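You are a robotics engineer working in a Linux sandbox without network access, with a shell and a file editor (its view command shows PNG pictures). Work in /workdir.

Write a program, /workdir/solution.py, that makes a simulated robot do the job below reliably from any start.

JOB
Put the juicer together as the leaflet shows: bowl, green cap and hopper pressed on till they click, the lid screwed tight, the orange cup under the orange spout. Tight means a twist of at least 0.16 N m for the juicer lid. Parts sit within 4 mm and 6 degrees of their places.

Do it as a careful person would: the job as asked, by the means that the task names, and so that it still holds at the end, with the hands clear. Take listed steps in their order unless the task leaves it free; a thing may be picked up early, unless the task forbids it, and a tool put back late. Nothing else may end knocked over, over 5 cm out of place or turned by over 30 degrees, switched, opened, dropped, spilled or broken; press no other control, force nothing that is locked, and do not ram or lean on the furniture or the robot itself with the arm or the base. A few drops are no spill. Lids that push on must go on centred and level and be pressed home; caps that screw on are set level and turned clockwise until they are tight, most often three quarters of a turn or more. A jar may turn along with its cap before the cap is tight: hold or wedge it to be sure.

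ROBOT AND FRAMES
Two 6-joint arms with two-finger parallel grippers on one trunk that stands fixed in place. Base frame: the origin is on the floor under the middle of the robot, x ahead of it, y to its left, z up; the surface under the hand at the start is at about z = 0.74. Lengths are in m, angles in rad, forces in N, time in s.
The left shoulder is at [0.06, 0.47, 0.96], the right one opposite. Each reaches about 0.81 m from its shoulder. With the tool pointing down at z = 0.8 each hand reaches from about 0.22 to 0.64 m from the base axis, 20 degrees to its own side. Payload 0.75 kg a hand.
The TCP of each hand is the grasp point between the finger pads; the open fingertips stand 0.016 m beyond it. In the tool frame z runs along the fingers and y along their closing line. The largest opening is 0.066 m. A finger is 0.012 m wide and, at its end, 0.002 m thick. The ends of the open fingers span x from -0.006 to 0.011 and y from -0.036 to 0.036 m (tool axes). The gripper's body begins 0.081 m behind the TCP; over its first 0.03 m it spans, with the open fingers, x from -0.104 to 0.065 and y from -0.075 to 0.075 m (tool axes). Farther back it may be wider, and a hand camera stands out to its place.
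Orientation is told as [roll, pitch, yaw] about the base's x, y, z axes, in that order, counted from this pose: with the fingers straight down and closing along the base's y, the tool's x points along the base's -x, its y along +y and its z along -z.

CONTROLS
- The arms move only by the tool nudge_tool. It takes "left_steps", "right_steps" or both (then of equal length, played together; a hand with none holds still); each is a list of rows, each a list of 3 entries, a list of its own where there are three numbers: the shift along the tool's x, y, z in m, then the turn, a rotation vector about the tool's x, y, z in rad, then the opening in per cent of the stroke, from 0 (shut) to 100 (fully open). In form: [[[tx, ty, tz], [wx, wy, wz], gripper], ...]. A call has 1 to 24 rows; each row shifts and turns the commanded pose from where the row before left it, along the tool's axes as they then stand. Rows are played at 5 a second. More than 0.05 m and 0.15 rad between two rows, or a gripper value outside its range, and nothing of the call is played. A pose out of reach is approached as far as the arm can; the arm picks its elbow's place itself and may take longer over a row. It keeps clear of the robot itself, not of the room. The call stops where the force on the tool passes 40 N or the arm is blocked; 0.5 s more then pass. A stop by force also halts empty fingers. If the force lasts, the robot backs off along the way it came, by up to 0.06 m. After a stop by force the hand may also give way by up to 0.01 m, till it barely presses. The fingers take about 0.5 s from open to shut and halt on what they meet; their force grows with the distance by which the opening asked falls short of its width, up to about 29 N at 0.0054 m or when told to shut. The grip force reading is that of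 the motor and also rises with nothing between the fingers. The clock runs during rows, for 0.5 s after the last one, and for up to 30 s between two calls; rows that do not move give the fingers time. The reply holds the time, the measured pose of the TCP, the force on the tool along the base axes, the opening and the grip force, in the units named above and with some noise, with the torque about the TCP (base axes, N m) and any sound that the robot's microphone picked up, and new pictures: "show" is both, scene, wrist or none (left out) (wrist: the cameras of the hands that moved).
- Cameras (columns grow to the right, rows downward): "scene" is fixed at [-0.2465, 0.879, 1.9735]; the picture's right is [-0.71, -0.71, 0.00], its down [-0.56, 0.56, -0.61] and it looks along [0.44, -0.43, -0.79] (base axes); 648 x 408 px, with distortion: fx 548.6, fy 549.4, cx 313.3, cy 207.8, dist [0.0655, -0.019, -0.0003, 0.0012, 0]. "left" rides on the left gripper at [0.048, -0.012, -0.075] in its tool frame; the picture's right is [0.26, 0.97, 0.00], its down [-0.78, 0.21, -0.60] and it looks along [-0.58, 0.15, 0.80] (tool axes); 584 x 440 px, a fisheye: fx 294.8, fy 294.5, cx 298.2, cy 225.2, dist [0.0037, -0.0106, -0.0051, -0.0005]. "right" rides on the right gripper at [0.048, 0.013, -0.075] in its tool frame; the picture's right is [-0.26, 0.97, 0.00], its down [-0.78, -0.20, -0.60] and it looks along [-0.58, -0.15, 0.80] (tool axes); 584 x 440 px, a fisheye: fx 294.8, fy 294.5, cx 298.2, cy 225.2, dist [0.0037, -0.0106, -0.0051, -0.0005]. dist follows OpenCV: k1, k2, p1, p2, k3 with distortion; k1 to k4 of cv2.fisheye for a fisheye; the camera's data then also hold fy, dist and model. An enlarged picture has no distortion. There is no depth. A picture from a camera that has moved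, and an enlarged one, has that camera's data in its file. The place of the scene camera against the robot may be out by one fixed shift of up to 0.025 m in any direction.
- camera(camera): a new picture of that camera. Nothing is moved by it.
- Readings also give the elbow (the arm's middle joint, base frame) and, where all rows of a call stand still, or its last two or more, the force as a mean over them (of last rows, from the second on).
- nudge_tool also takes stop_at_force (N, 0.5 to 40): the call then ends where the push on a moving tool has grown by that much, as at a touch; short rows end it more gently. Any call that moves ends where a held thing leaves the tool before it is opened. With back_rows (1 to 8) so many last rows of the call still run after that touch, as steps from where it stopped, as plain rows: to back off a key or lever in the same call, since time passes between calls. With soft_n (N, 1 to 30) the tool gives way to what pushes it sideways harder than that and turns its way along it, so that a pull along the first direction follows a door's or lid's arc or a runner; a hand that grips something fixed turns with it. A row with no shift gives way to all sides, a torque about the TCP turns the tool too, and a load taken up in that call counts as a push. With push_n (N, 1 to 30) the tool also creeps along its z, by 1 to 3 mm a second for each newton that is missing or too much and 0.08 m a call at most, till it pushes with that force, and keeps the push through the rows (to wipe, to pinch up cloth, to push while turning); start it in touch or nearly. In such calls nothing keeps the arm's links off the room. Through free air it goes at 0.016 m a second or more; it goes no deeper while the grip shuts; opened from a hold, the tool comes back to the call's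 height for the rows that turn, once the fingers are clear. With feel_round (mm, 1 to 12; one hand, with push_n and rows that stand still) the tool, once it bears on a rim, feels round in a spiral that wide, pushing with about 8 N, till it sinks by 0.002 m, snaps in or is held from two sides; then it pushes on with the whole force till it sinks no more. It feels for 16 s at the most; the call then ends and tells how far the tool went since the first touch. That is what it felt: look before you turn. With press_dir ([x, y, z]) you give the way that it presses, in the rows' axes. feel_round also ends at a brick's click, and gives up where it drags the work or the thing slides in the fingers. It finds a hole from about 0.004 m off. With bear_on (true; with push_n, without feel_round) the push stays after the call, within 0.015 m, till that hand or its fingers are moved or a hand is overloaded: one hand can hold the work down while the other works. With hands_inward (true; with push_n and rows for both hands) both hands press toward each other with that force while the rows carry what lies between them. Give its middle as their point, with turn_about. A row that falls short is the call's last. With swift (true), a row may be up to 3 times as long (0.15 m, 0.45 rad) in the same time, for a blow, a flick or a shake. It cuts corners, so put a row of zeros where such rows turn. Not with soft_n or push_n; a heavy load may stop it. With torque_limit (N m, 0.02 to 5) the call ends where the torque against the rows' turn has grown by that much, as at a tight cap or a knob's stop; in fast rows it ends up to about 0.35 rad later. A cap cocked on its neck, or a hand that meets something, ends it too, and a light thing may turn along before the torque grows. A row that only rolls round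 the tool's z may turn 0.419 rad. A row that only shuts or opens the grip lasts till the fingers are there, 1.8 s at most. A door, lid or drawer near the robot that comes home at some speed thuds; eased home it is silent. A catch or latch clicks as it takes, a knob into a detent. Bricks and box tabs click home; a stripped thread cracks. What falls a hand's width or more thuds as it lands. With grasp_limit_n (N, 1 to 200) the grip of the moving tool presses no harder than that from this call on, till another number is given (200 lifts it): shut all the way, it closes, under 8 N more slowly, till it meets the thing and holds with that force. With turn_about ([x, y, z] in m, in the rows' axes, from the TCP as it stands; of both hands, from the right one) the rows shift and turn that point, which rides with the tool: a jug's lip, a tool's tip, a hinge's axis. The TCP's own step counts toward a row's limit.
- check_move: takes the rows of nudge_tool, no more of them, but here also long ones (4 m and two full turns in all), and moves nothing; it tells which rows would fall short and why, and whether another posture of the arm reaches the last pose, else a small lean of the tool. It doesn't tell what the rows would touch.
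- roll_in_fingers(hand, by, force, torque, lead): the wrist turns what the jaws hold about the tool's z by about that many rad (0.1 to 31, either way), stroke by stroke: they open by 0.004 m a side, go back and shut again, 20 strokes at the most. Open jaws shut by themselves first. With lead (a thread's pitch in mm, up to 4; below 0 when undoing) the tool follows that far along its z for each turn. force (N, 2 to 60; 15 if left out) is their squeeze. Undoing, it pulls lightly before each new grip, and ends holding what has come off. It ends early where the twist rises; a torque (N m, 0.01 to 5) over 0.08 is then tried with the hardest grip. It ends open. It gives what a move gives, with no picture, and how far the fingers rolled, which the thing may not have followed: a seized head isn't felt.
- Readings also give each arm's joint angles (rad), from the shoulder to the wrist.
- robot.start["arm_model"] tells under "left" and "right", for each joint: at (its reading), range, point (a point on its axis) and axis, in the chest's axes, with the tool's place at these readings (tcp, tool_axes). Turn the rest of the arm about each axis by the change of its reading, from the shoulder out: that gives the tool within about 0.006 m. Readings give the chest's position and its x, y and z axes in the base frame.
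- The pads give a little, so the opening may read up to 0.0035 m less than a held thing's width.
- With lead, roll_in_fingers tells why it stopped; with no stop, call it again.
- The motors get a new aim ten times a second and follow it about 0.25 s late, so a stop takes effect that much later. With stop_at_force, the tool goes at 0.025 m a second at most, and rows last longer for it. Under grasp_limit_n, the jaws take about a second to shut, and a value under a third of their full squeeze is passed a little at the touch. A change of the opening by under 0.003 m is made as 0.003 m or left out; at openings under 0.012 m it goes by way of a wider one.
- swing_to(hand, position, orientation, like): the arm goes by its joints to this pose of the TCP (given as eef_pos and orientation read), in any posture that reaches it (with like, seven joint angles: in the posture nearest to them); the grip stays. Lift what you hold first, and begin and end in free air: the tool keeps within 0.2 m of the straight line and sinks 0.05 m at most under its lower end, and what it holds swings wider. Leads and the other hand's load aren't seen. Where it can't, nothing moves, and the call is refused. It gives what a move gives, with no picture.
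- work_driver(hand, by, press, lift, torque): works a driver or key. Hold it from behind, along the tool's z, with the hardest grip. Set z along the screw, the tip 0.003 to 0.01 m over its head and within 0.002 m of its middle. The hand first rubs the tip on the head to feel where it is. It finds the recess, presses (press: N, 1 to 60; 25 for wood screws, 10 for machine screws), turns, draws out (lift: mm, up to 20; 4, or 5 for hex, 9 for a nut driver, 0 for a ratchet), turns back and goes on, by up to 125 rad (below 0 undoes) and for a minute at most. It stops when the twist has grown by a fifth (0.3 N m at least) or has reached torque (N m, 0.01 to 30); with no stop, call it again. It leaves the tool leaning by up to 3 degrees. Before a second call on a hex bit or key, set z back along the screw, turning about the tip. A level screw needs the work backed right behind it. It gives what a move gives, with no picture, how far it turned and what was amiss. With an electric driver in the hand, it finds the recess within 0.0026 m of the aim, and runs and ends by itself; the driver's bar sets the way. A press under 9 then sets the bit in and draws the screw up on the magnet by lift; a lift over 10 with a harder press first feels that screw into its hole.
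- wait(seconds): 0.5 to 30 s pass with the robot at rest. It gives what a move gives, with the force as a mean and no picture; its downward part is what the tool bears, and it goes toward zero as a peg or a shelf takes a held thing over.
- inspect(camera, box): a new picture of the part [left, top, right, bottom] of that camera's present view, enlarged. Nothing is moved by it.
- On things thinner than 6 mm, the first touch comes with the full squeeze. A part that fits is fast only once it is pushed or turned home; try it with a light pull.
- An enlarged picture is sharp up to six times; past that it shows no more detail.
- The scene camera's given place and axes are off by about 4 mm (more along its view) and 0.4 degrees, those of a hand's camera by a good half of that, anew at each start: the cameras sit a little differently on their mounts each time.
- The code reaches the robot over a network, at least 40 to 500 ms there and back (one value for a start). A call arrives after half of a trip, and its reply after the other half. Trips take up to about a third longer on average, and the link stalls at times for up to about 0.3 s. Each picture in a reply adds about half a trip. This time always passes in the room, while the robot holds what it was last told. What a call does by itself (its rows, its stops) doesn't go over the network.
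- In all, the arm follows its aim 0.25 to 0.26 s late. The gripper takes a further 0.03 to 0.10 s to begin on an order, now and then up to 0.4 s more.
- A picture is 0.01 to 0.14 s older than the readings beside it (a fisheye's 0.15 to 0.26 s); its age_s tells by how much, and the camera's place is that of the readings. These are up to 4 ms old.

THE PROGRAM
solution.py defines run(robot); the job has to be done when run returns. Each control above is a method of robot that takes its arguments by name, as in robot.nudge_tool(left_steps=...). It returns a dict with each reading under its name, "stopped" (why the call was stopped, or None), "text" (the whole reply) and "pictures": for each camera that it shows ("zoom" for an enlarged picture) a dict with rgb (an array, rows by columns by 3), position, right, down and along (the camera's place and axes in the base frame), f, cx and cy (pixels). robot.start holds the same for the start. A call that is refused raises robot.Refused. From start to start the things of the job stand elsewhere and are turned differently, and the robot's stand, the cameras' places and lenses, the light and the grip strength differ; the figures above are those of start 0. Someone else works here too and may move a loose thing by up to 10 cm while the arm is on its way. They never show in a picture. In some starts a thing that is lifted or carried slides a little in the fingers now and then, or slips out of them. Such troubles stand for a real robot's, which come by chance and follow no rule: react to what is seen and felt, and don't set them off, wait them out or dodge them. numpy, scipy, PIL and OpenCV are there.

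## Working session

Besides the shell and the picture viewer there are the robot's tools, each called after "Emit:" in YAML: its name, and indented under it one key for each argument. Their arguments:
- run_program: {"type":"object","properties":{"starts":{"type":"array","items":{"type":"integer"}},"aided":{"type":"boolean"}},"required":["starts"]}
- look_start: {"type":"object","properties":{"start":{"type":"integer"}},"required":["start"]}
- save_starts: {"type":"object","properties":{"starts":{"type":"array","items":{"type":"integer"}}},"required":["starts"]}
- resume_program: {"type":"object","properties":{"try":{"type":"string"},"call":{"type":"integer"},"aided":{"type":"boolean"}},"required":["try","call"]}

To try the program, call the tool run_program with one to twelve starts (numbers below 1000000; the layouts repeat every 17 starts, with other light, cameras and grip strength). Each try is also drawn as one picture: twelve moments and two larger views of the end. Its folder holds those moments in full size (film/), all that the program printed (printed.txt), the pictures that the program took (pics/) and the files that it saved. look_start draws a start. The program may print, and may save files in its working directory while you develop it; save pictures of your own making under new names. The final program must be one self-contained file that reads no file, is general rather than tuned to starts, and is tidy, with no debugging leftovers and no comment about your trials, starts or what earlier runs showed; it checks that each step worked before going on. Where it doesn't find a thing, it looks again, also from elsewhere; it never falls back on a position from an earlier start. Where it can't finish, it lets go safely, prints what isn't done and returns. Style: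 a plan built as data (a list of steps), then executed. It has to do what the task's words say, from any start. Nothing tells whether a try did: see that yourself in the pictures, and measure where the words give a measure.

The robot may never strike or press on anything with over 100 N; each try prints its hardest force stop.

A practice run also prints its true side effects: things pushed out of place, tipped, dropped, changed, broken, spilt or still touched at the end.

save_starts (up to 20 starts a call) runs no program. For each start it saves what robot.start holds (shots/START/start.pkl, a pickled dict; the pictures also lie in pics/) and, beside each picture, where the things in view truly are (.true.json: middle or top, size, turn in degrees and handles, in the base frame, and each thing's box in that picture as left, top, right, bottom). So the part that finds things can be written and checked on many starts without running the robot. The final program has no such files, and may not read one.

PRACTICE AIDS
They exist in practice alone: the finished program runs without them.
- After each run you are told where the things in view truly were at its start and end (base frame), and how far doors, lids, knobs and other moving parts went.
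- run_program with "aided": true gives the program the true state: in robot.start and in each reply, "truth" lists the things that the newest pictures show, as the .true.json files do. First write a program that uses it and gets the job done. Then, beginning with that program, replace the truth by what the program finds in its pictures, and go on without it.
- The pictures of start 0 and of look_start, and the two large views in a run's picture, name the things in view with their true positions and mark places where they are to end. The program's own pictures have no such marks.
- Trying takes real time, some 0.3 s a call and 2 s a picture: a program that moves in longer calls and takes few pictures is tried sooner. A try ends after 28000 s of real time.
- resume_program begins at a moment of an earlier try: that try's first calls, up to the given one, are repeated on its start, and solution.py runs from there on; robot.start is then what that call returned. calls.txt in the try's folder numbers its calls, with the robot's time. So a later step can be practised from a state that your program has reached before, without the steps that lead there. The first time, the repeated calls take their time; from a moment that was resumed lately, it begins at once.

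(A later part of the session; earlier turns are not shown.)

```bash
cd /workdir/dev; cat job.py
```

```text
from plan import *


# -------------------------------------------------------------------- the job

Step = namedtuple("Step", "part seat entry fastening")


def step_of(part, x, z, entry, fastening=None):
    return Step(part, frame((x * MM, 0, z * MM)), entry * MM, fastening)


# The leaflet's steps: each part's seat on the base, and how far over the seat it is free of the rest (mm).
PLAN = [
    step_of("juice cup", 118.1, 12, 7),
    step_of("pulp cup", -118.1, 12, 7),
    step_of("bowl", 0, 95.2, 30, "click"),
    step_of("cap", 92, 123, 9, "click"),
    step_of("wiper", 0, 100.3, 55),
    step_of("strainer", 0, 100.3, 25),
    step_of("auger", 0, 104, 22),
    step_of("lid", 0, 145.2, 10, "screw"),
    step_of("hopper", 0, 238.2, 12, "click"),
    step_of("pusher", 0, 208.2, 45),
]

# How far over its seat a part may rest before it is fastened (m).
RESTS = {None: 0.004, "click": 0.005, "screw": 0.007}
TWIST = 0.3
WRIST_END = 2.8


# Taking up and setting down.

def holds(arm):
    """Finds how the load lies in the fingers, and tells whether it is still there; a thin wall can only be seen."""
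    width = arm.manner.width * MM
    if abs(arm.width - width) > 0.0045:
        return False
    return arm.check_hold() or width > 0.005


def need_hold(arm):
    if not holds(arm):
        raise Trouble("the %s is not in the fingers" % arm.load)


def approach(arm, tool):
    """Goes the last stretch slowly, and backs off if something is in the way."""
    start = arm.pose
    for force in (12, 16, 20, 24):
        try:
            return arm.line(tool, stop_at_force=force)
        except Trouble:
            if arm.reply[arm.hand + "_wrist_force"][2] > 9:
                break
    arm.line(start)
    raise Trouble("something is in the way of the fingers")


def pick(bench, move, name):
    """Takes up a part, unless it turns out to stand so far off that the move has to be planned anew."""
    arm, grip, planned = move.arm, move.grip, bench.poses[name]

    def poses():
        return pick_poses(name, bench.poses[name], move.grasp)
    bench.park(bench.other(arm))
    arm.opening = grip.opening * MM
    bench.travel(arm, arm.solve(poses()[2]))
    if not arm.calibrated:
        arm.calibrate()
    bench.sight(arm, name, 0.011, 0.06)
    bench.review(planned[:3, 3], name)
    if np.abs(bench.poses[name] - planned)[:3, 3].max() > 0.02:
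        return
    arm.settle(poses()[1], 0.002)
    bench.sight(arm, name)
    arm.settle(poses()[1], 0.001)
    approach(arm, poses()[0])
    arm.grip(0, grasp_limit_n=grip.force)
    arm.load, arm.hold, arm.manner = name, inv(arm.pose) @ bench.poses.pop(name), grip
    arm.line(raised(arm.pose, 0.04), 0.01)
    need_hold(arm)


def lower(arm, tool, **options):
    """Lets the load down as far as it goes, toward the hand's pose tool."""
    height = arm.pose[2, 3] - tool[2, 3]
    while True:
        stopped = arm.push(6, int(np.clip(5 + height / 0.0025, 5, 24)), **options)
        before, height = height, arm.pose[2, 3] - tool[2, 3]
        if stopped or height < 0.003 or before - height < 0.03:
            return


def let_go(arm):
    """Opens the fingers and draws them back."""
    arm.grip(arm.manner.opening * MM)
    arm.load = None
    arm.line(place_poses(arm.pose, 0)[2], 0.012)


def set_down(bench, arm, target):
    name = arm.load
    bench.travel(arm, arm.solve(raised(target @ inv(arm.hold), 0.04)))
    need_hold(arm)
    bench.review(target[:3, 3])
    arm.settle(raised(target @ inv(arm.hold), 0.018), 0.003)
    lower(arm, raised(target @ inv(arm.hold), -0.01))
    bench.poses[name] = frame((arm.pose @ arm.hold - target)[:3, 3] * (1, 1, 0)) @ target
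    let_go(arm)


# Putting on.

def over(bench, seat, height):
    """The left hand's pose that has its load so high over a seat."""
    return raised(bench.poses["base"] @ seat @ inv(bench.left.hold), height)


def misfit(bench, seat, pose):
    """How far a pose is from a seat: sideways and upward (m), and by its tilt (rad)."""
    error = inv(bench.poses["base"] @ seat) @ pose
    return np.linalg.norm(error[:2, 3]), error[2, 3], slope_of(error)


def rests_in(bench, step, seat, pose):
    return np.less(misfit(bench, seat, pose), (0.005, RESTS[step.fastening], 0.09)).all()


def offer(bench, step, seat):
    """Brings the load to just over its seat."""
    arm, clear = bench.left, max(bench.top() + 0.025 - seat[2, 3], step.entry + 0.04)
    bench.travel(arm, bench.vantage(arm, over(bench, seat, clear)))
    need_hold(arm)
    bench.sight(arm, "base", 0.006, 0.04)
    arm.settle(over(bench, seat, clear), 0.003)
    arm.line(over(bench, seat, step.entry + 0.028))
    need_hold(arm)
    if bench.sees_juicer(arm, arm.pose):
        bench.sight(arm, "base")
    arm.descend(over(bench, seat, step.entry + 0.003))


def insert(bench, step, seat):
    """Lets the load into its seat; if it catches, aims anew where it is seen to be off, or else feels for the way in."""
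    arm, options = bench.left, {}
    for _ in range(5):
        lower(arm, over(bench, seat, 0), **options)
        need_hold(arm)
        if rests_in(bench, step, seat, arm.pose @ arm.hold):
            return
        aside, height, _ = misfit(bench, seat, arm.pose @ arm.hold)
        options = dict(feel_round=4) if aside < 0.002 and not options else {}
        if not options:
            arm.line(over(bench, seat, height + 0.02), 0.01)
            need_hold(arm)
            arm.descend(over(bench, seat, height + 0.003))
    raise Trouble("the %s doesn't go into its seat" % step.part)


def regrip(arm):
    """Turns the open hand back and takes the lid again, centred and gently so as not to pry the bowl loose."""
    held = arm.hold
    arm.grip(STROKE)
    lid = arm.pose @ held
    arm.play(arm.straight(arm.pose, lid @ turn(2.75) @ inv(held), 0.02)
             + arm.straight(lid @ turn(2.75) @ inv(held), lid @ turn(5.5) @ inv(held), 0.02), 0.03)
    arm.hold = inv(arm.pose) @ lid
    arm.check_hold()
    arm.settle(frame((arm.pose @ arm.hold)[:3, 3] - (arm.pose @ held)[:3, 3]) @ arm.pose)
    arm.grip(0, grasp_limit_n=5)
    arm.grip(0, grasp_limit_n=200)
    arm.hold = held


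def screw(arm):
    """Turns the lid clockwise, pressing lightly, until the twist stops it twice running; backs out if it is cocked."""
    axis = apply(arm.hold, (0, 0, arm.manner.height * MM - PAD[2])).tolist()
    turned, stops = 0, 0
    while stops < 2 and turned < 16:
        before, angle = arm.angles[5], 0.04 if stops else 0.1
        rows = min(int((WRIST_END + 0.1 - before) / angle), 8 if stops else 16)
        if rows < 3:
            regrip(arm)
            continue
        stopped = arm.nudge([arm.row(turn(angle))] * rows, push_n=6, torque_limit=TWIST, turn_about=axis)
        arm.take_up_strain()
        turned += arm.angles[5] - before
        stops = stops + 1 if stopped and "torque" in stopped else 0
    if turned < 1.5:
        arm.nudge([arm.row(turn(-0.1))] * (int(turned / 0.1) + 2), push_n=2, turn_about=axis)
    if not 1.5 <= turned < 16:
        raise Trouble("the lid's thread did not take")


def bear_down(arm, forces, travel):
    """Presses harder and harder until there is a click or the hand has gone down by more than travel."""
    snaps, height = arm.link.snaps, arm.pose[2, 3]
    for force in forces:
        if arm.link.snaps == snaps and height - arm.pose[2, 3] < travel:
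            arm.push(force, 7 if force == forces[0] else 4)


def install(bench, step, target):
    """Puts the load in its seat, screws it on or presses it home as far as the grip allows, and lets go."""
    arm = bench.left
    if step.fastening == "screw":
        target = target @ turn(arm.solve(target @ inv(arm.hold))[5] + WRIST_END - 0.1)
    seat = inv(bench.poses["base"]) @ target
    offer(bench, step, seat)
    insert(bench, step, seat)
    if step.fastening == "screw":
        screw(arm)
    elif step.fastening == "click" and not arm.manner.offset:
        arm.grip(0, grasp_limit_n=200)
        bear_down(arm, (8, 12, 16, 20, 24), 0.005)
    bench.fitted[step.part] = seat
    let_go(arm)
    if step.fastening is None or (step.fastening == "click" and unlatched(bench) > 0):
        examine(bench, step)


def look_in_seat(bench, step, seat):
    """Where a part is seen, in its seat or caught over it; None if it isn't."""
    arm = bench.left
    view, eye = bench.sight(arm, "base", 0.002, 0.02), inv(arm.camera)
    others = placed([thing for thing in bench.things() if thing[0] is not SHAPES[step.part]], eye)
    best = None
    for height, tilt in [(0, 0.02)] + [(height, 0.06) for height in np.arange(0, step.entry + 0.005, 0.012)]:
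        prior = eye @ raised(bench.poses["base"] @ seat, height)
        found = fit(view, [(SHAPES[step.part], np.eye(4))], prior, doubt(prior, tilt / 15, tilt), arm.blockers() + others)
        if best is None or found.score > best.score + 0.05:
            best = found
        if best.score > 0.6:
            break
    return arm.camera @ best.pose if best.score >= GOOD else None


def examine(bench, step):
    """Looks whether a part that has been let go sits in its place; if not, it counts as loose again."""
    pose = look_in_seat(bench, step, bench.fitted[step.part])
    if pose is None or not rests_in(bench, step, bench.fitted[step.part], pose):
        del bench.fitted[step.part]
        if pose is None:
            raise bench.lose(step.part)
        bench.poses[step.part] = pose
        raise Trouble("the %s sits badly" % step.part)


# Pressing home.

def unlatched(bench):
    """How many of the parts that have been put on still have to click, or have to click again."""
    return len(set(bench.fitted) & set(PRESSES)) - bench.link.snaps + bench.link.pops


def press(bench, name):
    """Presses a part home with the fingertips."""
    arm = bench.left
    arm.opening, relative = plan_press(bench, name)

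    def poses():
        base = bench.poses["base"]
        return press_poses(base @ relative, apply(base @ bench.fitted[name], SKINS[name])[:, 2].max())
    bench.travel(arm, arm.solve(poses()[2]))
    bench.sight(arm, "base", 0.002, 0.02)
    arm.settle(poses()[1], 0.001)
    arm.line(poses()[0])
    bear_down(arm, (8, 15, 21, 26, 30, 30), 0.016)
    arm.line(poses()[0])
    arm.line(poses()[2])


def latch(bench, step):
    """Presses the step's part home, and the earlier ones if one was heard to come loose."""
    for name in dict.fromkeys([step.part, *(PRESSES if bench.link.pops else [])]):
        if unlatched(bench) > 0 and name in PRESSES and name in bench.fitted:
            press(bench, name)
            if unlatched(bench) > 0 and name == step.part:
                examine(bench, step)
    if unlatched(bench) > 0:
        raise Trouble("a part did not click")


# Working through the plan.

def recover(bench, step):
    """Sorts out what the hands still hold after a trouble."""
    for arm in bench.arms:
        if arm.load:
            arm.grip(0)
        if arm.load and (step.part in bench.fitted or not holds(arm)):
            last = arm.pose @ arm.hold
            let_go(arm)
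            if step.part not in bench.fitted:
                bench.poses[step.part] = frame((*last[:2, 3], TABLE_Z))
                bench.lose(step.part)
                bench.fallen.add(step.part)
                pose = look_in_seat(bench, step, step.seat) if misfit(bench, step.seat, last)[0] < 0.03 else None
                if pose is not None:
                    bench.poses[step.part] = pose
                    bench.confirm(step.part)


def advance(bench, step):
    """Takes the next action that a step needs; tells whether the step is done."""
    holder = next((arm for arm in bench.arms if arm.load), None)
    if bench.missing:
        bench.survey()
    elif not bench.anchored:
        bench.anchor()
    elif step.part not in bench.fitted:
        move, direct = plan_route(bench, step, holder)
        if not holder:
            pick(bench, move, step.part)
        elif direct:
            install(bench, step, move.target)
        else:
            set_down(bench, holder, move.target)
    elif unlatched(bench) > 0:
        latch(bench, step)
    else:
        return True
    return False


def carry_out(bench, step):
    """Works at a step until it is done, through a few troubles."""
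    troubles, sorted_out = 0, 0
    for _ in range(40):
        try:
            if sorted_out < troubles:
                recover(bench, step)
                sorted_out = troubles
            if advance(bench, step):
                return
        except Trouble as trouble:
            print("%s: %s" % (step.part, trouble))
            troubles += 1
            if troubles == 10:
                break
    raise Trouble("too many troubles")


def withdraw(bench, arm):
    """Puts down what the hand still holds, and takes it out of the way."""
    if arm.load:
        move = plan_move(bench, arm, arm.load, None, sum(free_spots(bench, arm.load, arm), []))
        try:
            if move.cost < np.inf:
                set_down(bench, arm, move.target)
        finally:
            if arm.load:
                lower(arm, raised(arm.pose, TABLE_Z - (arm.pose @ arm.hold)[2, 3]))
                let_go(arm)
    bench.park(arm)


def run(robot):
    bench, todo = Bench(robot), list(PLAN)
    try:
        while todo:
            carry_out(bench, todo[0])
            todo.pop(0)
        print("The juicer is put together.")
    except Trouble as trouble:
        print("Not done (%s): %s" % (trouble, ", ".join(step.part for step in todo)))
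    for arm in bench.arms:
        try:
            withdraw(bench, arm)
        except Trouble as trouble:
            print("The %s hand stays where it is: %s" % (arm.hand, trouble))
```

```bash
cd /workdir/dev; cat geo.py parts.py
```

```text
from collections import namedtuple
from contextlib import suppress
from functools import cached_property

import cv2
import numpy as np
from scipy.spatial import ConvexHull, cKDTree
from scipy.spatial.transform import Rotation

MM = 0.001
TABLE_Z = 0.74
UP = np.array([0.0, 0.0, 1.0])


# ------------------------------------------------------------------ geometry

def frame(p=(0, 0, 0), w=(0, 0, 0)):
    """A pose from a position and a rotation vector."""
    T = np.eye(4)
    T[:3, :3] = cv2.Rodrigues(np.array(w, float))[0]
    T[:3, 3] = p
    return T


def turn(yaw):
    return frame(w=(0, 0, yaw))


def inv(T):
    out = np.eye(4)
    out[:3, :3] = T[:3, :3].T
    out[:3, 3] = -T[:3, :3].T @ T[:3, 3]
    return out


def apply(T, points):
    return np.asarray(points) @ T[:3, :3].T + T[:3, 3]


def rotvec(T):
    return Rotation.from_matrix(T[:3, :3]).as_rotvec()


def unit(v):
    return v / np.maximum(np.linalg.norm(v, axis=-1, keepdims=True), 1e-12)


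def yaw_of(T):
    return np.arctan2(T[1, 0], T[0, 0])


def slope_of(T):
    return np.arccos(np.clip(T[2, 2], -1, 1))


# -------------------------------------------------------------------- solids

class Lathe:
    """A solid of revolution; its profile (r, z in mm) runs outward, up and back in."""

    def __init__(self, paint, profile, at=(0, 0), soft=()):
        self.paint = paint
        self.profile = np.array(profile, float) * MM
        self.at = np.array([at[0], at[1], 0]) * MM
        step = np.diff(self.profile, axis=0)
        self.length = np.linalg.norm(step, axis=1)
        self.along = unit(step)
        self.normal = self.along[:, ::-1] * (1, -1)
        self.radius = np.linalg.norm(self.at) + np.linalg.norm(self.profile, axis=1).max()
        self.rims = [k for k, (r, _) in enumerate(self.profile) if r > 0 and k not in soft]

    def edges(self, eye, spacing):
        """Points on the rims and on the outline seen from the eye, with their tangents."""
        points, tangents = [], []
        for r, z in self.profile[self.rims]:
            a = np.linspace(0, 2 * np.pi, max(12, int(2 * np.pi * r / spacing)), endpoint=False)
            points.append(np.c_[r * np.cos(a), r * np.sin(a), np.full(len(a), z)])
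            tangents.append(np.c_[-np.sin(a), np.cos(a), np.zeros(len(a))])
        e = eye - self.at
        for (r, z), (nr, nz), (dr, dz), length in zip(self.profile, self.normal, self.along, self.length):
            cos = (nr * r + nz * (z - e[2])) / (nr * np.hypot(e[0], e[1]) + 1e-12)
            if abs(cos) < 1 and length > spacing:
                s = np.arange(spacing / 2, length, spacing)
                for a in np.arctan2(e[1], e[0]) + np.array([-1, 1]) * np.arccos(cos):
                    t = np.array([dr * np.cos(a), dr * np.sin(a), dz])
                    points.append([r * np.cos(a), r * np.sin(a), z] + s[:, None] * t)
                    tangents.append(np.tile(t, (len(s), 1)))
        if not points:
            return np.zeros((0, 3)), np.zeros((0, 3))
        return np.vstack(points) + self.at, np.vstack(tangents)

    def surface(self, spacing):
        points = []
        for start, along, length in zip(self.profile, self.along, self.length):
            n = max(1, round(length / spacing))
            for r, z in start + along * ((np.arange(n) + 0.5) * length / n)[:, None]:
                a = np.linspace(0, 2 * np.pi, max(3, int(2 * np.pi * r / spacing)), endpoint=False) + 97 * z / MM
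                points.append(np.c_[r * np.cos(a), r * np.sin(a), np.full(len(a), z)])
        return np.vstack(points) + self.at

    def distance(self, points):
        """From each point to the surface; negative inside."""
        p = points - self.at
        d = np.c_[np.hypot(p[:, 0], p[:, 1]), p[:, 2]][:, None] - self.profile[:-1]
        s = np.clip((d * self.along).sum(2), 0, self.length)
        level = np.diff(self.profile[:, 1] > p[:, 2:], axis=1)
        walls = (level & ((d * self.normal).sum(2) * self.normal[:, 0] < 0)).sum(1)
        return np.linalg.norm(d - s[..., None] * self.along, axis=2).min(1) * (-1) ** walls

    def hit(self, eye, rays):
        """How far along each ray (in its own lengths) the solid is first met."""
        e = eye - self.at
        nr, nz = self.normal.T
        u = (self.normal * self.profile[:-1]).sum(1) - nz * e[2]
        v = -nz * rays[:, 2:]
        a = nr ** 2 * (rays[:, :2] ** 2).sum(1, keepdims=True) - v * v
        b = nr ** 2 * (rays[:, :2] @ e[:2])[:, None] - u * v
        c = nr ** 2 * (e[:2] @ e[:2]) - u * u
        root = np.sqrt(np.maximum(b * b - a * c, 0))
        first = np.full(len(rays), np.inf)
        for sign in (-1, 1):
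            t = (-b + sign * root) / np.where(a == 0, 1e-18, a)
            r = np.hypot(e[0] + t * rays[:, :1], e[1] + t * rays[:, 1:2]) - self.profile[:-1, 0]
            z = e[2] + t * rays[:, 2:] - self.profile[:-1, 1]
            s = r * self.along[:, 0] + z * self.along[:, 1]
            on = (t > 0) & (s >= 0) & (s <= self.length) & (np.abs(r * nr + z * nz) < 1e-6)
            first = np.minimum(first, np.where(on, t, np.inf).min(1))
        return first


class Hull:
    """The convex solid round some corner points (mm)."""

    def __init__(self, paint, corners):
        self.paint = paint
        self.corners = np.array(corners, float) * MM
        self.radius = np.linalg.norm(self.corners, axis=1).max()
        hull = ConvexHull(self.corners)
        self.normals, self.offsets = hull.equations[:, :3], -hull.equations[:, 3]
        self.lines = sorted((*sorted(set(hull.simplices[i]) & set(hull.simplices[j])), i, j)
                            for i, others in enumerate(hull.neighbors) for j in others
                            if i < j and self.normals[i] @ self.normals[j] < 0.9999)

    def edges(self, eye, spacing):
        facing = self.normals @ eye > self.offsets
        points, tangents = [], []
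        for a, b, i, j in self.lines:
            if facing[i] != facing[j] or (facing[i] and self.normals[i] @ self.normals[j] < 0.5):
                a, b = self.corners[[a, b]]
                n = max(1, round(np.linalg.norm(b - a) / spacing))
                points.append(a + (b - a) * ((np.arange(n) + 0.5) / n)[:, None])
                tangents.append(np.tile(unit(b - a), (n, 1)))
        return np.vstack(points), np.vstack(tangents)

    def surface(self, spacing):
        low, high = self.corners.min(0), self.corners.max(0)
        counts = np.maximum(2, np.round((high - low) / spacing)).astype(int)
        axes = [a + (b - a) * (np.arange(n) + 0.5) / n for a, b, n in zip(low, high, counts)]
        grid = np.stack(np.meshgrid(*axes), -1).reshape(-1, 3)
        gap = self.offsets - grid @ self.normals.T
        face, depth = gap.argmin(1), gap.min(1)
        points = grid + self.normals[face] * depth[:, None]
        return points[(depth > -spacing / 3) & (depth < spacing) & (self.distance(points) < 1e-6)]

    def distance(self, points):
        return (points @ self.normals.T - self.offsets).max(1)

    def hit(self, eye, rays):
        rate = rays @ self.normals.T
        t = (self.offsets - self.normals @ eye) / np.where(rate == 0, 1e-18, rate)
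        enter = np.where(rate < 0, t, -np.inf).max(1)
        leave = np.where(rate >= 0, t, np.inf).min(1)
        return np.where((enter < leave) & (leave > 0), enter, np.inf)


def box(paint, x, y, z, yaw=0.0):
    return Hull(paint, apply(turn(yaw), [(a, b, c) for a in x for b in y for c in z]))


def ring(paint, inner, outer, low, high, at=(0, 0)):
    return Lathe(paint, [(inner, low), (outer, low), (outer, high), (inner, high), (inner, low)], at, soft=(4,))


def plate(paint, half_x, half_y, radii, height):
    """A slab with rounded corners; radii are those at its +x and -x ends."""
    corners = []
    for k, (sx, sy) in enumerate([(1, 1), (-1, 1), (-1, -1), (1, -1)]):
        r = radii[sx < 0]
        corners += [(sx * (half_x - r) + r * np.cos(a), sy * (half_y - r) + r * np.sin(a), z)
                    for a in np.linspace(k, k + 1, 5) * np.pi / 2 for z in (0, height)]
    return Hull(paint, corners)


def placed(things, T):
    """The things (solids, pose), carried from the frame T into its parent."""
    return [(solids, T @ pose) for solids, pose in things]


def clearness(eye, points, things, margin=0.0006):
    """How well each point is seen from the eye past the things (solids, pose): 1 freely, little through glass, or 0."""
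    out = np.ones(len(points))
    limit = 1 - margin / np.linalg.norm(points - eye, axis=1)
    for solids, pose in things:
        back = inv(pose)
        e = apply(back, eye)
        rays = apply(back, points) - e
        passes = np.linalg.norm(np.cross(unit(rays), e), axis=1)
        for solid in solids:
            near = np.flatnonzero((passes < solid.radius) & (out > 0))
            out[near[solid.hit(e, rays[near]) < limit[near]]] *= 0.25 * (solid.paint == "glass")
    return out


def gap(points, things, far=0.04):
    """The least distance from the points to the things (solids, pose), told up to far."""
    least = far
    for solids, pose in things:
        own = apply(inv(pose), points)
        away = np.linalg.norm(own, axis=1)
        for solid in solids:
            near = away < solid.radius + least
            if near.any():
                least = min(least, solid.distance(own[near]).min())
    return least


def skin(solids, spacing):
    return np.vstack([solid.surface(spacing) for solid in solids])


def finger(side):
    """One finger in the tool frame, with the jaws shut."""
    def section(z, x0, x1, y0, y1):
        return [(x, side * y, z) for x in (x0, x1) for y in (y0, y1)]
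    tip, neck = section(15.2, -1, 8.4, 0, 2.5), section(-20, -13.2, 15.6, 3, 17)
    return [Hull("black", tip + neck),
            Hull("black", neck + section(-34, -19, 19, 4, 23) + section(-46, -25, 28, 4, 25)
                 + section(-57, -29, 29, 4, 25) + section(-80, -20, 22, 4, 25))]
from geo import *


# --------------------------------------------------------------------- parts
# Each part stands on z = 0 with its axis through the origin.

def cup(paint):
    return [Lathe(paint, [(0, 0), (26.5, 0), (30, 78), (27.4, 78), (24, 3), (0, 3)], soft=(4,))]


def cup_ring(x):
    return Lathe("steel", [(33.2, 11.5), (33.2, 18), (30.3, 18), (28.8, 15.5), (28.8, 11.5)], (x, 0), soft=(0, 4))


def prong(side):
    return Hull("black", [(side * x, y, z) for y in (64.8, 72.6)
                          for x, z in ((5.2, 93), (11.9, 93), (5.2, 119), (11.9, 124.6), (8.9, 124.6))])


# In the order in which they are sought: the least mistakable first.
SHAPES = {
    "base": [plate("black", 157.6, 75.8, (59, 36.5), 11.5),
             Lathe("red", [(74.1, 11.5), (75.8, 86), (74, 95.2), (0, 95.2)], soft=(1,)),
             Lathe("black", [(64, 95.2), (64, 105), (61, 105), (59, 102.7), (59, 95.2)]),
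             Lathe("steel", [(6.8, 95.2), (6.8, 122.8), (4.9, 125.3), (0, 125.3)], soft=(0,)),
             cup_ring(118.1), cup_ring(-118.1), prong(1), prong(-1)],
    "bowl": [Lathe("glass", [(9.3, 0), (57, 0), (58, 60), (55, 60), (55, 5.3), (8, 5.3)]),
             box("orange", (56.5, 113.4), (-10.2, 10.2), (13.2, 26.5)),
             Lathe("black", [(5.6, 26.5), (5.6, 35.5), (0, 35.5)], (92, 0)),
             box("black", (-107.5, -56.3), (-15.5, 15.5), (14, 32.2)),
             box("black", (-3.7, 3.7), (57.4, 81.2), (13.7, 43.2))],
    "lid": [ring("black", 59, 62.5, 0, 10),
            Lathe("glass", [(56, 10), (56, 43), (23, 56), (23, 105), (20, 105), (20, 56)], soft=(0,))],
    "wiper": [ring("white", 44.3, 53.6, 0, 6.8), ring("white", 44.3, 50.1, 56, 70)],
    "strainer": [Lathe("black", [(0, 0), (25, 0), (25, 3), (0, 3)]),
                 Lathe("mesh", [(25, 3), (38.6, 72)], soft=(0, 1)),
                 Lathe("black", [(38.6, 72), (49.1, 72), (49.1, 85), (41, 85), (38.6, 72)], soft=(4,))],
    "hopper": [Lathe("red", [(24.5, 0), (27.3, 0), (27.3, 13), (47, 36), (44, 36), (26, 15), (19.5, 15),
                             (19.5, 12), (24.5, 12), (24.5, 0)], soft=(8, 9))],
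    "juice cup": cup("orange"),
    "auger": [Lathe("brown", [(0, 0), (17, 0), (24.5, 22), (28.5, 44), (27.4, 56.5), (10, 69.3), (10, 91.7), (8, 94), (0, 94)],
                    soft=(2, 3))],
    "cap": [Lathe("green", [(0, 10), (6, 10), (6, 0), (10.7, 0), (10.7, 20), (8.7, 22), (0, 22)], soft=(1,))],
    "pusher": [Lathe("grey", [(0, 0), (14, 0), (18, 3.5), (18, 45), (24, 45), (24, 49), (11, 49),
                              (13, 88), (10, 92), (0, 92)])],
    "pulp cup": cup("black"),
    "leaflet": [Hull("print", [(x, y + d, z) for x in (-210, 210) for y, z in ((-97, 4), (54, 264)) for d in (0, 2)])],
}
ROUND = set(SHAPES) - {"base", "bowl", "leaflet"}
SKINS = {name: skin(solids, 0.011) for name, solids in SHAPES.items()}

# The tilts (degrees) at which the round parts lie on their sides.
LYING = {"juice cup": [87, 180], "pulp cup": [87, 180], "cap": [90, 180], "wiper": [93], "strainer": [72], "auger": [81, 116],
         "lid": [115], "hopper": [61], "pusher": [82, 106]}


def middle_of(name):
    return UP * (SKINS[name][:, 2].max() + SKINS[name][:, 2].min()) / 2


def on_side(name, tilt):
    """The pose of a round part that lies at that tilt on z = 0, with its middle over the origin."""
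    r, z = np.vstack([solid.profile for solid in SHAPES[name]]).T
    foot = (-middle_of(name)[2] * np.sin(tilt), 0, (r * np.sin(tilt) - z * np.cos(tilt)).max())
    return frame(foot, (0, tilt, 0))
```

```bash
cd /workdir/dev; cat vis.py find.py kin.py
```

```text
from parts import *


# -------------------------------------------------------------------- vision

def adjoint(T):
    """Carries small motions (shift, turn) from the frame T into its parent."""
    R, p = T[:3, :3], T[:3, 3]
    return np.block([[R, np.cross(p, R.T).T], [np.zeros((3, 3)), R]])


def doubt(T, shift, tilt):
    """The covariance of a pose that is unsure by so much along and about its own axes."""
    A = adjoint(T) * np.r_[np.ones(3) * shift, np.ones(3) * tilt]
    return A @ A.T + 1e-12 * np.eye(6)


def carried(cov, T):
    """A covariance of small motions, carried from the frame T into its parent."""
    return adjoint(T) @ cov @ adjoint(T).T


def moved(T, twist):
    """The pose T after a small motion that is given in its parent frame."""
    own = adjoint(inv(T)) @ twist
    return T @ frame(own[:3], own[3:])


def difference(T, origin):
    """The small motion, in the parent frame, that takes origin to T."""
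    own = inv(origin) @ T
    return adjoint(origin) @ np.r_[own[:3, 3], rotvec(own)]


def camera_pose(picture):
    u, _, v = np.linalg.svd(np.array([picture["right"], picture["down"], picture["along"]]).T)
    T = frame(picture["position"])
    T[:3, :3] = u @ v
    return T


class View:
    """An undistorted picture, as brightness and two colour contrasts on a log scale."""

    def __init__(self, picture, scale):
        self.f = picture["f"] * scale
        self.centre = (np.array([picture["cx"], picture["cy"]]) + 0.5) * scale - 0.5
        self.rgb = cv2.resize(picture["rgb"], None, fx=scale, fy=scale, interpolation=cv2.INTER_AREA)
        rgb = cv2.GaussianBlur(self.rgb.astype(np.float32), (0, 0), 0.8)
        r, g, b = np.log(rgb + 0.2 * np.percentile(rgb, 75) + 3).transpose(2, 0, 1)
        self.colour = np.dstack([(r + g + b) / 3, 2 * (r - b), 2.5 * (g - (r + b) / 2)]).astype(np.float32)
        self.size = np.array(self.colour.shape[1::-1])

    def project(self, points):
        return points[..., :2] / np.maximum(points[..., 2:], 1e-3) * self.f + self.centre

    def shows(self, pixels):
        return ((pixels > 2) & (pixels < self.size - 3)).all(-1)

    @cached_property
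    def edge_maps(self):
        """Edge strength in eight directions, at half size, for each width of blur."""
        small = cv2.GaussianBlur(self.colour, (0, 0), 0.9)[::2, ::2]
        gx, gy = (cv2.Sobel(small, -1, *d) / 8 for d in ((1, 0), (0, 1)))
        strength = [np.linalg.norm(gx * np.cos(a) + gy * np.sin(a), axis=2) for a in np.arange(8) * np.pi / 8]
        maps = {blur: [] for blur in BLURS}
        for k in range(8):
            g = np.maximum(strength[k] - 1.5 * strength[k - 4], 0).astype(np.float32) ** 2
            g /= g + 0.025 ** 2
            for blur in BLURS:
                peak = cv2.GaussianBlur(g, (0, 0), blur / 2) - cv2.GaussianBlur(g, (0, 0), 4 + blur)
                maps[blur].append(np.pad(peak, 1))
        return {blur: np.array(m) for blur, m in maps.items()}

    def edges_across(self, pixels, normals, reach):
        """Offsets and strengths of the picture's edges along each normal."""
        d = np.arange(-reach - 1, reach + 1.01, 0.5)
        line = pixels[:, None] + normals[:, None] * d[:, None]
        colour = sum(cv2.remap(self.colour, (line + normals[:, None, ::-1] * (s, -s)).astype(np.float32), None,
                               cv2.INTER_LINEAR, borderMode=cv2.BORDER_REPLICATE) for s in (-1.3, 0, 1.3)) / 3
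        g = np.linalg.norm(colour[:, 2:] - colour[:, :-2], axis=2)
        a, b, c = g[:, :-2], g[:, 1:-1], g[:, 2:]
        peak = (b > a) & (b >= c)
        offsets = d[2:-2] + 0.25 * peak * (a - c) / np.minimum(a - 2 * b + c, -1e-9)
        return offsets, peak * b ** 3 / (b ** 3 + 0.035 ** 3)


BLURS = (7, 3.5, 1.8)
Fit = namedtuple("Fit", "pose cov score count")


def outline(view, things, T, blockers):
    """The visible edge points of things at the camera-frame pose T: pixels, normals, rates of change, clearness."""
    points, tangents = [], []
    things = placed(things, T)
    for solids, pose in things:
        spacing = max(4 * pose[2, 3] / view.f, 0.0006)
        for solid in solids:
            p, t = solid.edges(inv(pose)[:3, 3], spacing)
            points.append(apply(pose, p))
            tangents.append(t @ pose[:3, :3].T)
    points, tangents = np.vstack(points), np.vstack(tangents)
    keep = view.shows(view.project(points)) & (points[:, 2] > 0.02)
    clear = clearness(np.zeros(3), points[keep], things + list(blockers))
    points, tangents, clear = points[keep][clear > 0], tangents[keep][clear > 0], clear[clear > 0]
    pixels = view.project(points)
    normals = unit(view.project(points + 1e-4 * tangents) - pixels)[:, ::-1] * (1, -1)
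    by_point = np.zeros((len(points), 2, 3))
    by_point[:, 0, 0] = by_point[:, 1, 1] = 1
    by_point[:, :, 2] = -points[:, :2] / points[:, 2:]
    by_point *= view.f / points[:, 2, None, None]
    return pixels, normals, np.concatenate([by_point, np.cross(points[:, None], by_point)], 2), clear


def search(view, things, T, cov, blockers, keep):
    """A few likely poses within the doubt cov, found by a swarm that narrows step by step, and the doubt left."""
    pixels, normals, rates, clear = outline(view, things, T, blockers)
    if len(pixels) < 20:
        return [], cov
    rng = np.random.default_rng(0)
    some = np.argsort(rng.random(len(pixels)) / clear)[:220]
    pixels, normals, rates = pixels[some], normals[some], rates[some]
    root = np.linalg.cholesky(cov)
    _, spread, axes = np.linalg.svd(np.einsum("ni,nij->nj", normals, rates) @ root, full_matrices=False)
    spread, basis = spread / np.sqrt(len(pixels)) + 1e-9, root @ axes.T
    shifts = (rates @ basis).astype(np.float32).reshape(-1, 6) / 2
    bins = np.round(np.arctan2(normals[:, 1], normals[:, 0]) / (np.pi / 8)).astype(int) % 8
    swarm = rng.normal(size=(int(np.clip(3 * spread[0] * spread[1], 600, 12000)), 6)) * [1.4, 1.4, 1, 1, 1, 1]
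    for blur in np.repeat([b for b in BLURS if b < 2 * spread[0] or b == BLURS[-1]], 3):
        maps = view.edge_maps[blur]
        at = ((swarm.astype(np.float32) @ shifts.T).reshape(len(swarm), -1, 2) + (pixels / 2 + 1.5)).astype(int)
        score = maps[bins, at[..., 1].clip(0, maps.shape[1] - 1), at[..., 0].clip(0, maps.shape[2] - 1)].mean(1)
        order = np.argsort(-score * np.exp(-0.008 * (swarm ** 2).sum(1)))[:400]
        best = swarm[order]
        apart = np.linalg.norm((best[:, None] - best) * spread, axis=2)
        best = best[np.tril(apart < 1.5 * blur, -1).sum(1) < 6][:60]
        jitter = np.minimum(0.6 * blur / spread, 0.6) * rng.normal(size=(20, len(best), 6))
        swarm = np.vstack([best, (best + jitter).reshape(-1, 6)])
    picked = []
    for z in best:
        if len(picked) < keep and all(np.linalg.norm((z - other) * spread) > 2.5 for other in picked):
            picked.append(z)
    return [moved(T, basis @ z) for z in picked], basis / (1 + (spread / 8) ** 2) @ basis.T


def refine(view, things, T, prior, cov, blockers):
    """Draws the outline on to the nearest edges of the picture."""
    firm = np.linalg.inv(cov)
    for widths in ((3, 2.5, 2, 1.5), (1.5, 1.2, 1, 1, 0.9, 0.9)):
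        pixels, normals, rates, clear = outline(view, things, T, blockers)
        if len(pixels) < 20:
            return Fit(prior, cov, 0.0, 0)
        J = np.einsum("ni,nij->nj", normals, rates)
        offsets, strengths = view.edges_across(pixels, normals, int(3 * widths[0]))
        away, twist = difference(T, prior), np.zeros(6)
        for width in widths:
            pull = strengths * np.exp(-0.5 * ((offsets - (J @ twist)[:, None]) / width) ** 2)
            total = pull.sum(1) + 1e-9
            weight = total / (total + 0.25) * min(0.5, 100 / len(J))
            information = J.T @ (J * weight[:, None]) + firm
            twist = np.linalg.solve(information, J.T @ (weight * (pull * offsets).sum(1) / total) - firm @ away)
        T = moved(T, twist)
    away = difference(T, prior)
    return Fit(T, np.linalg.inv(information), np.average(pull.max(1), weights=clear) - 0.002 * away @ firm @ away, len(J))


def fit(view, things, prior, cov, blockers=()):
    """The camera-frame pose at which the things' edges best match the picture."""
    rough, left = search(view, things, prior, cov, blockers, 3)
    starts = rough[:1] + [T for start in rough for T in search(view, things, start, left, blockers, 1)[0]]
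    fits = [refine(view, things, T, prior, cov, blockers) for T in starts]
    return max(fits, key=lambda f: f.score, default=Fit(prior, cov, 0.0, 0))
from vis import *


# ------------------------------------------------------------ finding by colour

# Brightness and two colour contrasts of each paint against the table's wood, and how much they vary.
PAINTS = {
    "wood": ((0.1, 0, 0), (0.25, 0.07, 0.025)),
    "black": ((-0.85, -0.15, -0.03), (0.35, 0.2, 0.045)),
    "brown": ((-0.46, 0.32, 0), (0.3, 0.17, 0.05)),
    "glass": ((-0.04, -0.24, -0.01), (0.2, 0.09, 0.025)),
    "green": ((-0.28, 0.03, 0.48), (0.35, 0.22, 0.16)),
    "grey": ((-0.05, -0.43, -0.05), (0.28, 0.12, 0.025)),
    "mesh": ((-0.4, -0.3, -0.03), (0.27, 0.17, 0.035)),
    "orange": ((-0.4, 1.0, 0.12), (0.35, 0.32, 0.11)),
    "red": ((-0.45, 0.5, -0.35), (0.3, 0.3, 0.11)),
    "white": ((0.48, -0.38, -0.04), (0.25, 0.11, 0.025)),
}
WARM, NEUTRAL = ("red", "brown", "orange"), ("black", "glass", "grey", "mesh", "steel", "white", "print")
WORK_AREA = np.array([(0.16, -0.52), (0.88, 1.0)])


def table_grid(low, high, step):
    x, y = np.meshgrid(np.arange(low[0], high[0], step), np.arange(low[1], high[1], step))
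    return np.c_[x.ravel(), y.ravel(), np.full(x.size, TABLE_Z)]


def paint_maps(view, camera):
    """For each paint, how much each pixel looks like it; the maps have a blank border."""
    rgb = cv2.GaussianBlur(view.rgb.astype(np.float32), (0, 0), 0.7)
    pixels = view.project(apply(inv(camera), table_grid((0.26, -0.35), (0.66, 0.85), 0.01)))
    table = rgb[tuple(pixels[view.shows(pixels)].astype(int).T[::-1])]
    table = table[table[:, 0] > 1.25 * table[:, 2]]
    wood = np.median(table if len(table) else rgb.reshape(-1, 3), axis=0) + 1
    r, g, b = np.log(rgb / wood + 0.15).transpose(2, 0, 1)
    colour = np.dstack([(r + g + b) / 3, r - b, g - (r + b) / 2])
    like = {paint: (1 + (((colour - mean) / spread) ** 2).sum(2) / 5) ** -4.0 for paint, (mean, spread) in PAINTS.items()}
    maps = {paint: m / (m + like["wood"] + like["black"] * (paint not in NEUTRAL) + 0.03) for paint, m in like.items()}
    detail = np.abs(colour[..., 0] - cv2.GaussianBlur(colour[..., 0], (0, 0), 2))
    maps["print"] = (np.minimum(cv2.GaussianBlur(detail, (0, 0), 4) / 0.08, 1)
                     * np.minimum(cv2.GaussianBlur(maps["white"] + maps["grey"], (0, 0), 4) / 0.3, 1))
    return {paint: np.pad(m, 1).astype(np.float32) for paint, m in maps.items()}


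def erase(view, camera, maps, things):
    """Blanks the maps of their own and of like paints where these things are seen, so as not to find them again."""
    for solids, pose in placed(things, inv(camera)):
        for solid in solids:
            points = apply(pose, solid.edges(inv(pose)[:3, 3], 0.008)[0])
            pixels = view.project(points[points[:, 2] > 0.02]).clip(-9999, 9999).astype(np.int32) + 1
            paints = next((paints for paints in (WARM, NEUTRAL) if solid.paint in paints), [solid.paint])
            for paint in set(paints) & set(maps) if len(pixels) else []:
                cv2.fillConvexPoly(maps[paint], cv2.convexHull(pixels), 0)


def colour_template(things, eye, count=26):
    """Points spread over the things as seen from the eye, by paint, and points just outside their outline."""
    points = np.vstack([apply(pose, skin(solids, 0.02)) for solids, pose in things])
    middle = (points.max(0) + points.min(0)) / 2
    across = np.linalg.svd((middle - eye)[None])[2][1:]
    reach = np.abs((points - middle) @ across.T).max(0) * 1.3 + 0.006
    rays = middle + np.stack(np.meshgrid(*np.linspace(-reach, reach, count).T), -1).reshape(-1, 2) @ across - eye
    depths = np.array([solid.hit(apply(inv(pose), eye), rays @ pose[:3, :3]) for solids, pose in things for solid in solids])
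    inside = np.isfinite(depths.min(0))
    paints = np.array([solid.paint for solids, _ in things for solid in solids])[depths.argmin(0)]
    points = eye + rays * np.where(inside, depths.min(0), 1)[:, None]
    rim = cv2.dilate(inside.reshape(count, count).astype(np.uint8), np.ones((5, 5), np.uint8)).ravel() > inside
    return {paint: points[inside & (paints == paint)] for paint in sorted(set(paints[inside]) - {"steel"})}, points[rim]


def colour_scores(view, camera, maps, things, shifts):
    """How well the colours suit the things after each of some short shifts along the table."""
    def pixels(points):
        return view.project(apply(inv(camera), points))

    def share(paint, points):
        at = (pixels(points[::1 + len(points) // 60]) + offsets[:, None] + 1.5).astype(int)
        return maps[paint][at[..., 1].clip(0, view.size[1] + 1), at[..., 0].clip(0, view.size[0] + 1)].mean(1)
    inside, rim = colour_template(things, camera[:3, 3])
    offsets = pixels(rim.mean(0) + shifts) - pixels(rim.mean(0))
    weights = {paint: np.sqrt(len(points)) for paint, points in inside.items()}
    total = sum(weights[paint] * share(paint, points) * (1 - share(paint, rim)) for paint, points in inside.items())
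    return total / sum(weights.values())


def likely_places(view, camera, maps, things, stances):
    """Poses on the table, in any of the stances, at which the things suit the colours: the best first, with scores."""
    step = np.clip(max(solid.radius for solid in things[0][0]) / 12, 0.004, 0.012)
    cell, found = 0.22 * (camera[2, 3] - TABLE_Z), []
    for corner in table_grid(*WORK_AREA, cell):
        places = table_grid(corner[:2], np.minimum(corner[:2] + cell, WORK_AREA[1]), step)
        places = places[view.shows(view.project(apply(inv(camera), places)))]
        for stance in stances if len(places) else []:
            middle = places.mean(0)
            scores = colour_scores(view, camera, maps, placed(things, frame(middle) @ stance), places - middle)
            found += [(scores[k], frame(places[k]) @ stance) for k in np.argsort(-scores)[:40:3]]
    return sorted(found, key=lambda item: -item[0])
from find import *


# ---------------------------------------------------------------- kinematics

DOWN = frame(w=(0, np.pi, 0))


def read_pose(reply, hand):
    T = frame(reply[hand + "_eef_pos"])
    T[:3, :3] = Rotation.from_euler("xyz", reply[hand + "_orientation"]).as_matrix()
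    return T @ DOWN


class Linkage:
    """Waist, shoulder, elbow and a three-axis wrist; angles are counted alike on both arms."""

    def __init__(self, start, hand):
        model = start["arm_model"][hand]
        point, at = np.array(model["point"]), model["at"]
        self.shoulder = start["chest position"] + point[1]
        self.upper = np.linalg.norm(point[3] - point[1])
        self.fore = np.linalg.norm(point[5] - point[3])
        self.hand = np.linalg.norm(model["tcp"] - point[5])
        self.crank = np.arccos((point[3, 2] - point[1, 2]) / self.upper) - at[1]
        self.limits = np.delete(model["range"], 2, 0)

    def links(self, q):
        """The poses of the upper arm, the forearm and the tool, each with its z along its length."""
        upper = frame(self.shoulder, (0, 0, q[0])) @ frame(w=(0, q[1] + self.crank, 0))
        fore = upper @ frame((0, 0, self.upper), (0, q[2] - self.crank, 0))
        wrist = fore @ frame((0, 0, self.fore), (0, 0, q[3])) @ frame(w=(0, q[4], 0))
        return upper, fore, wrist @ frame((0, 0, self.hand), (0, 0, q[5]))

    def pose(self, q):
        return self.links(q)[2]

    def angles(self, T):
        """The joint angles for a tool pose; the arm is stretched toward one that is out of reach."""
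        x, y, z = T[:3, 3] - self.hand * T[:3, 2] - self.shoulder
        span = np.clip(np.sqrt(x * x + y * y + z * z), 0.05, self.upper + self.fore - 1e-4)
        line = np.arctan2(np.hypot(x, y), z)
        up, fore = (np.arccos((a * a + span * span - b * b) / (2 * a * span))
                    for a, b in ((self.upper, self.fore), (self.fore, self.upper)))
        waist, shoulder = np.arctan2(y, x), line - up - self.crank
        R = (turn(waist) @ frame(w=(0, line + fore, 0)))[:3, :3].T @ T[:3, :3]
        return np.array([waist, shoulder, line + fore - shoulder, np.arctan2(R[1, 2], R[0, 2]),
                         np.arccos(np.clip(R[2, 2], -1, 1)), np.arctan2(R[2, 1], -R[2, 0])])

    def strain(self, q):
        """Near zero in an easy posture, infinite in one too close to the end of the arm's reach."""
        room = np.r_[np.minimum(q - self.limits[:, 0], self.limits[:, 1] - q).min() - 0.08,
                     q[2] - self.crank - 0.38, q[4] - 0.3]
        if room.min() <= 0:
            return np.inf
        return (np.maximum(1 - room / 0.35, 0) ** 2).sum() + 0.03 * q[5] ** 2 + 0.1 * q[3] ** 2
```

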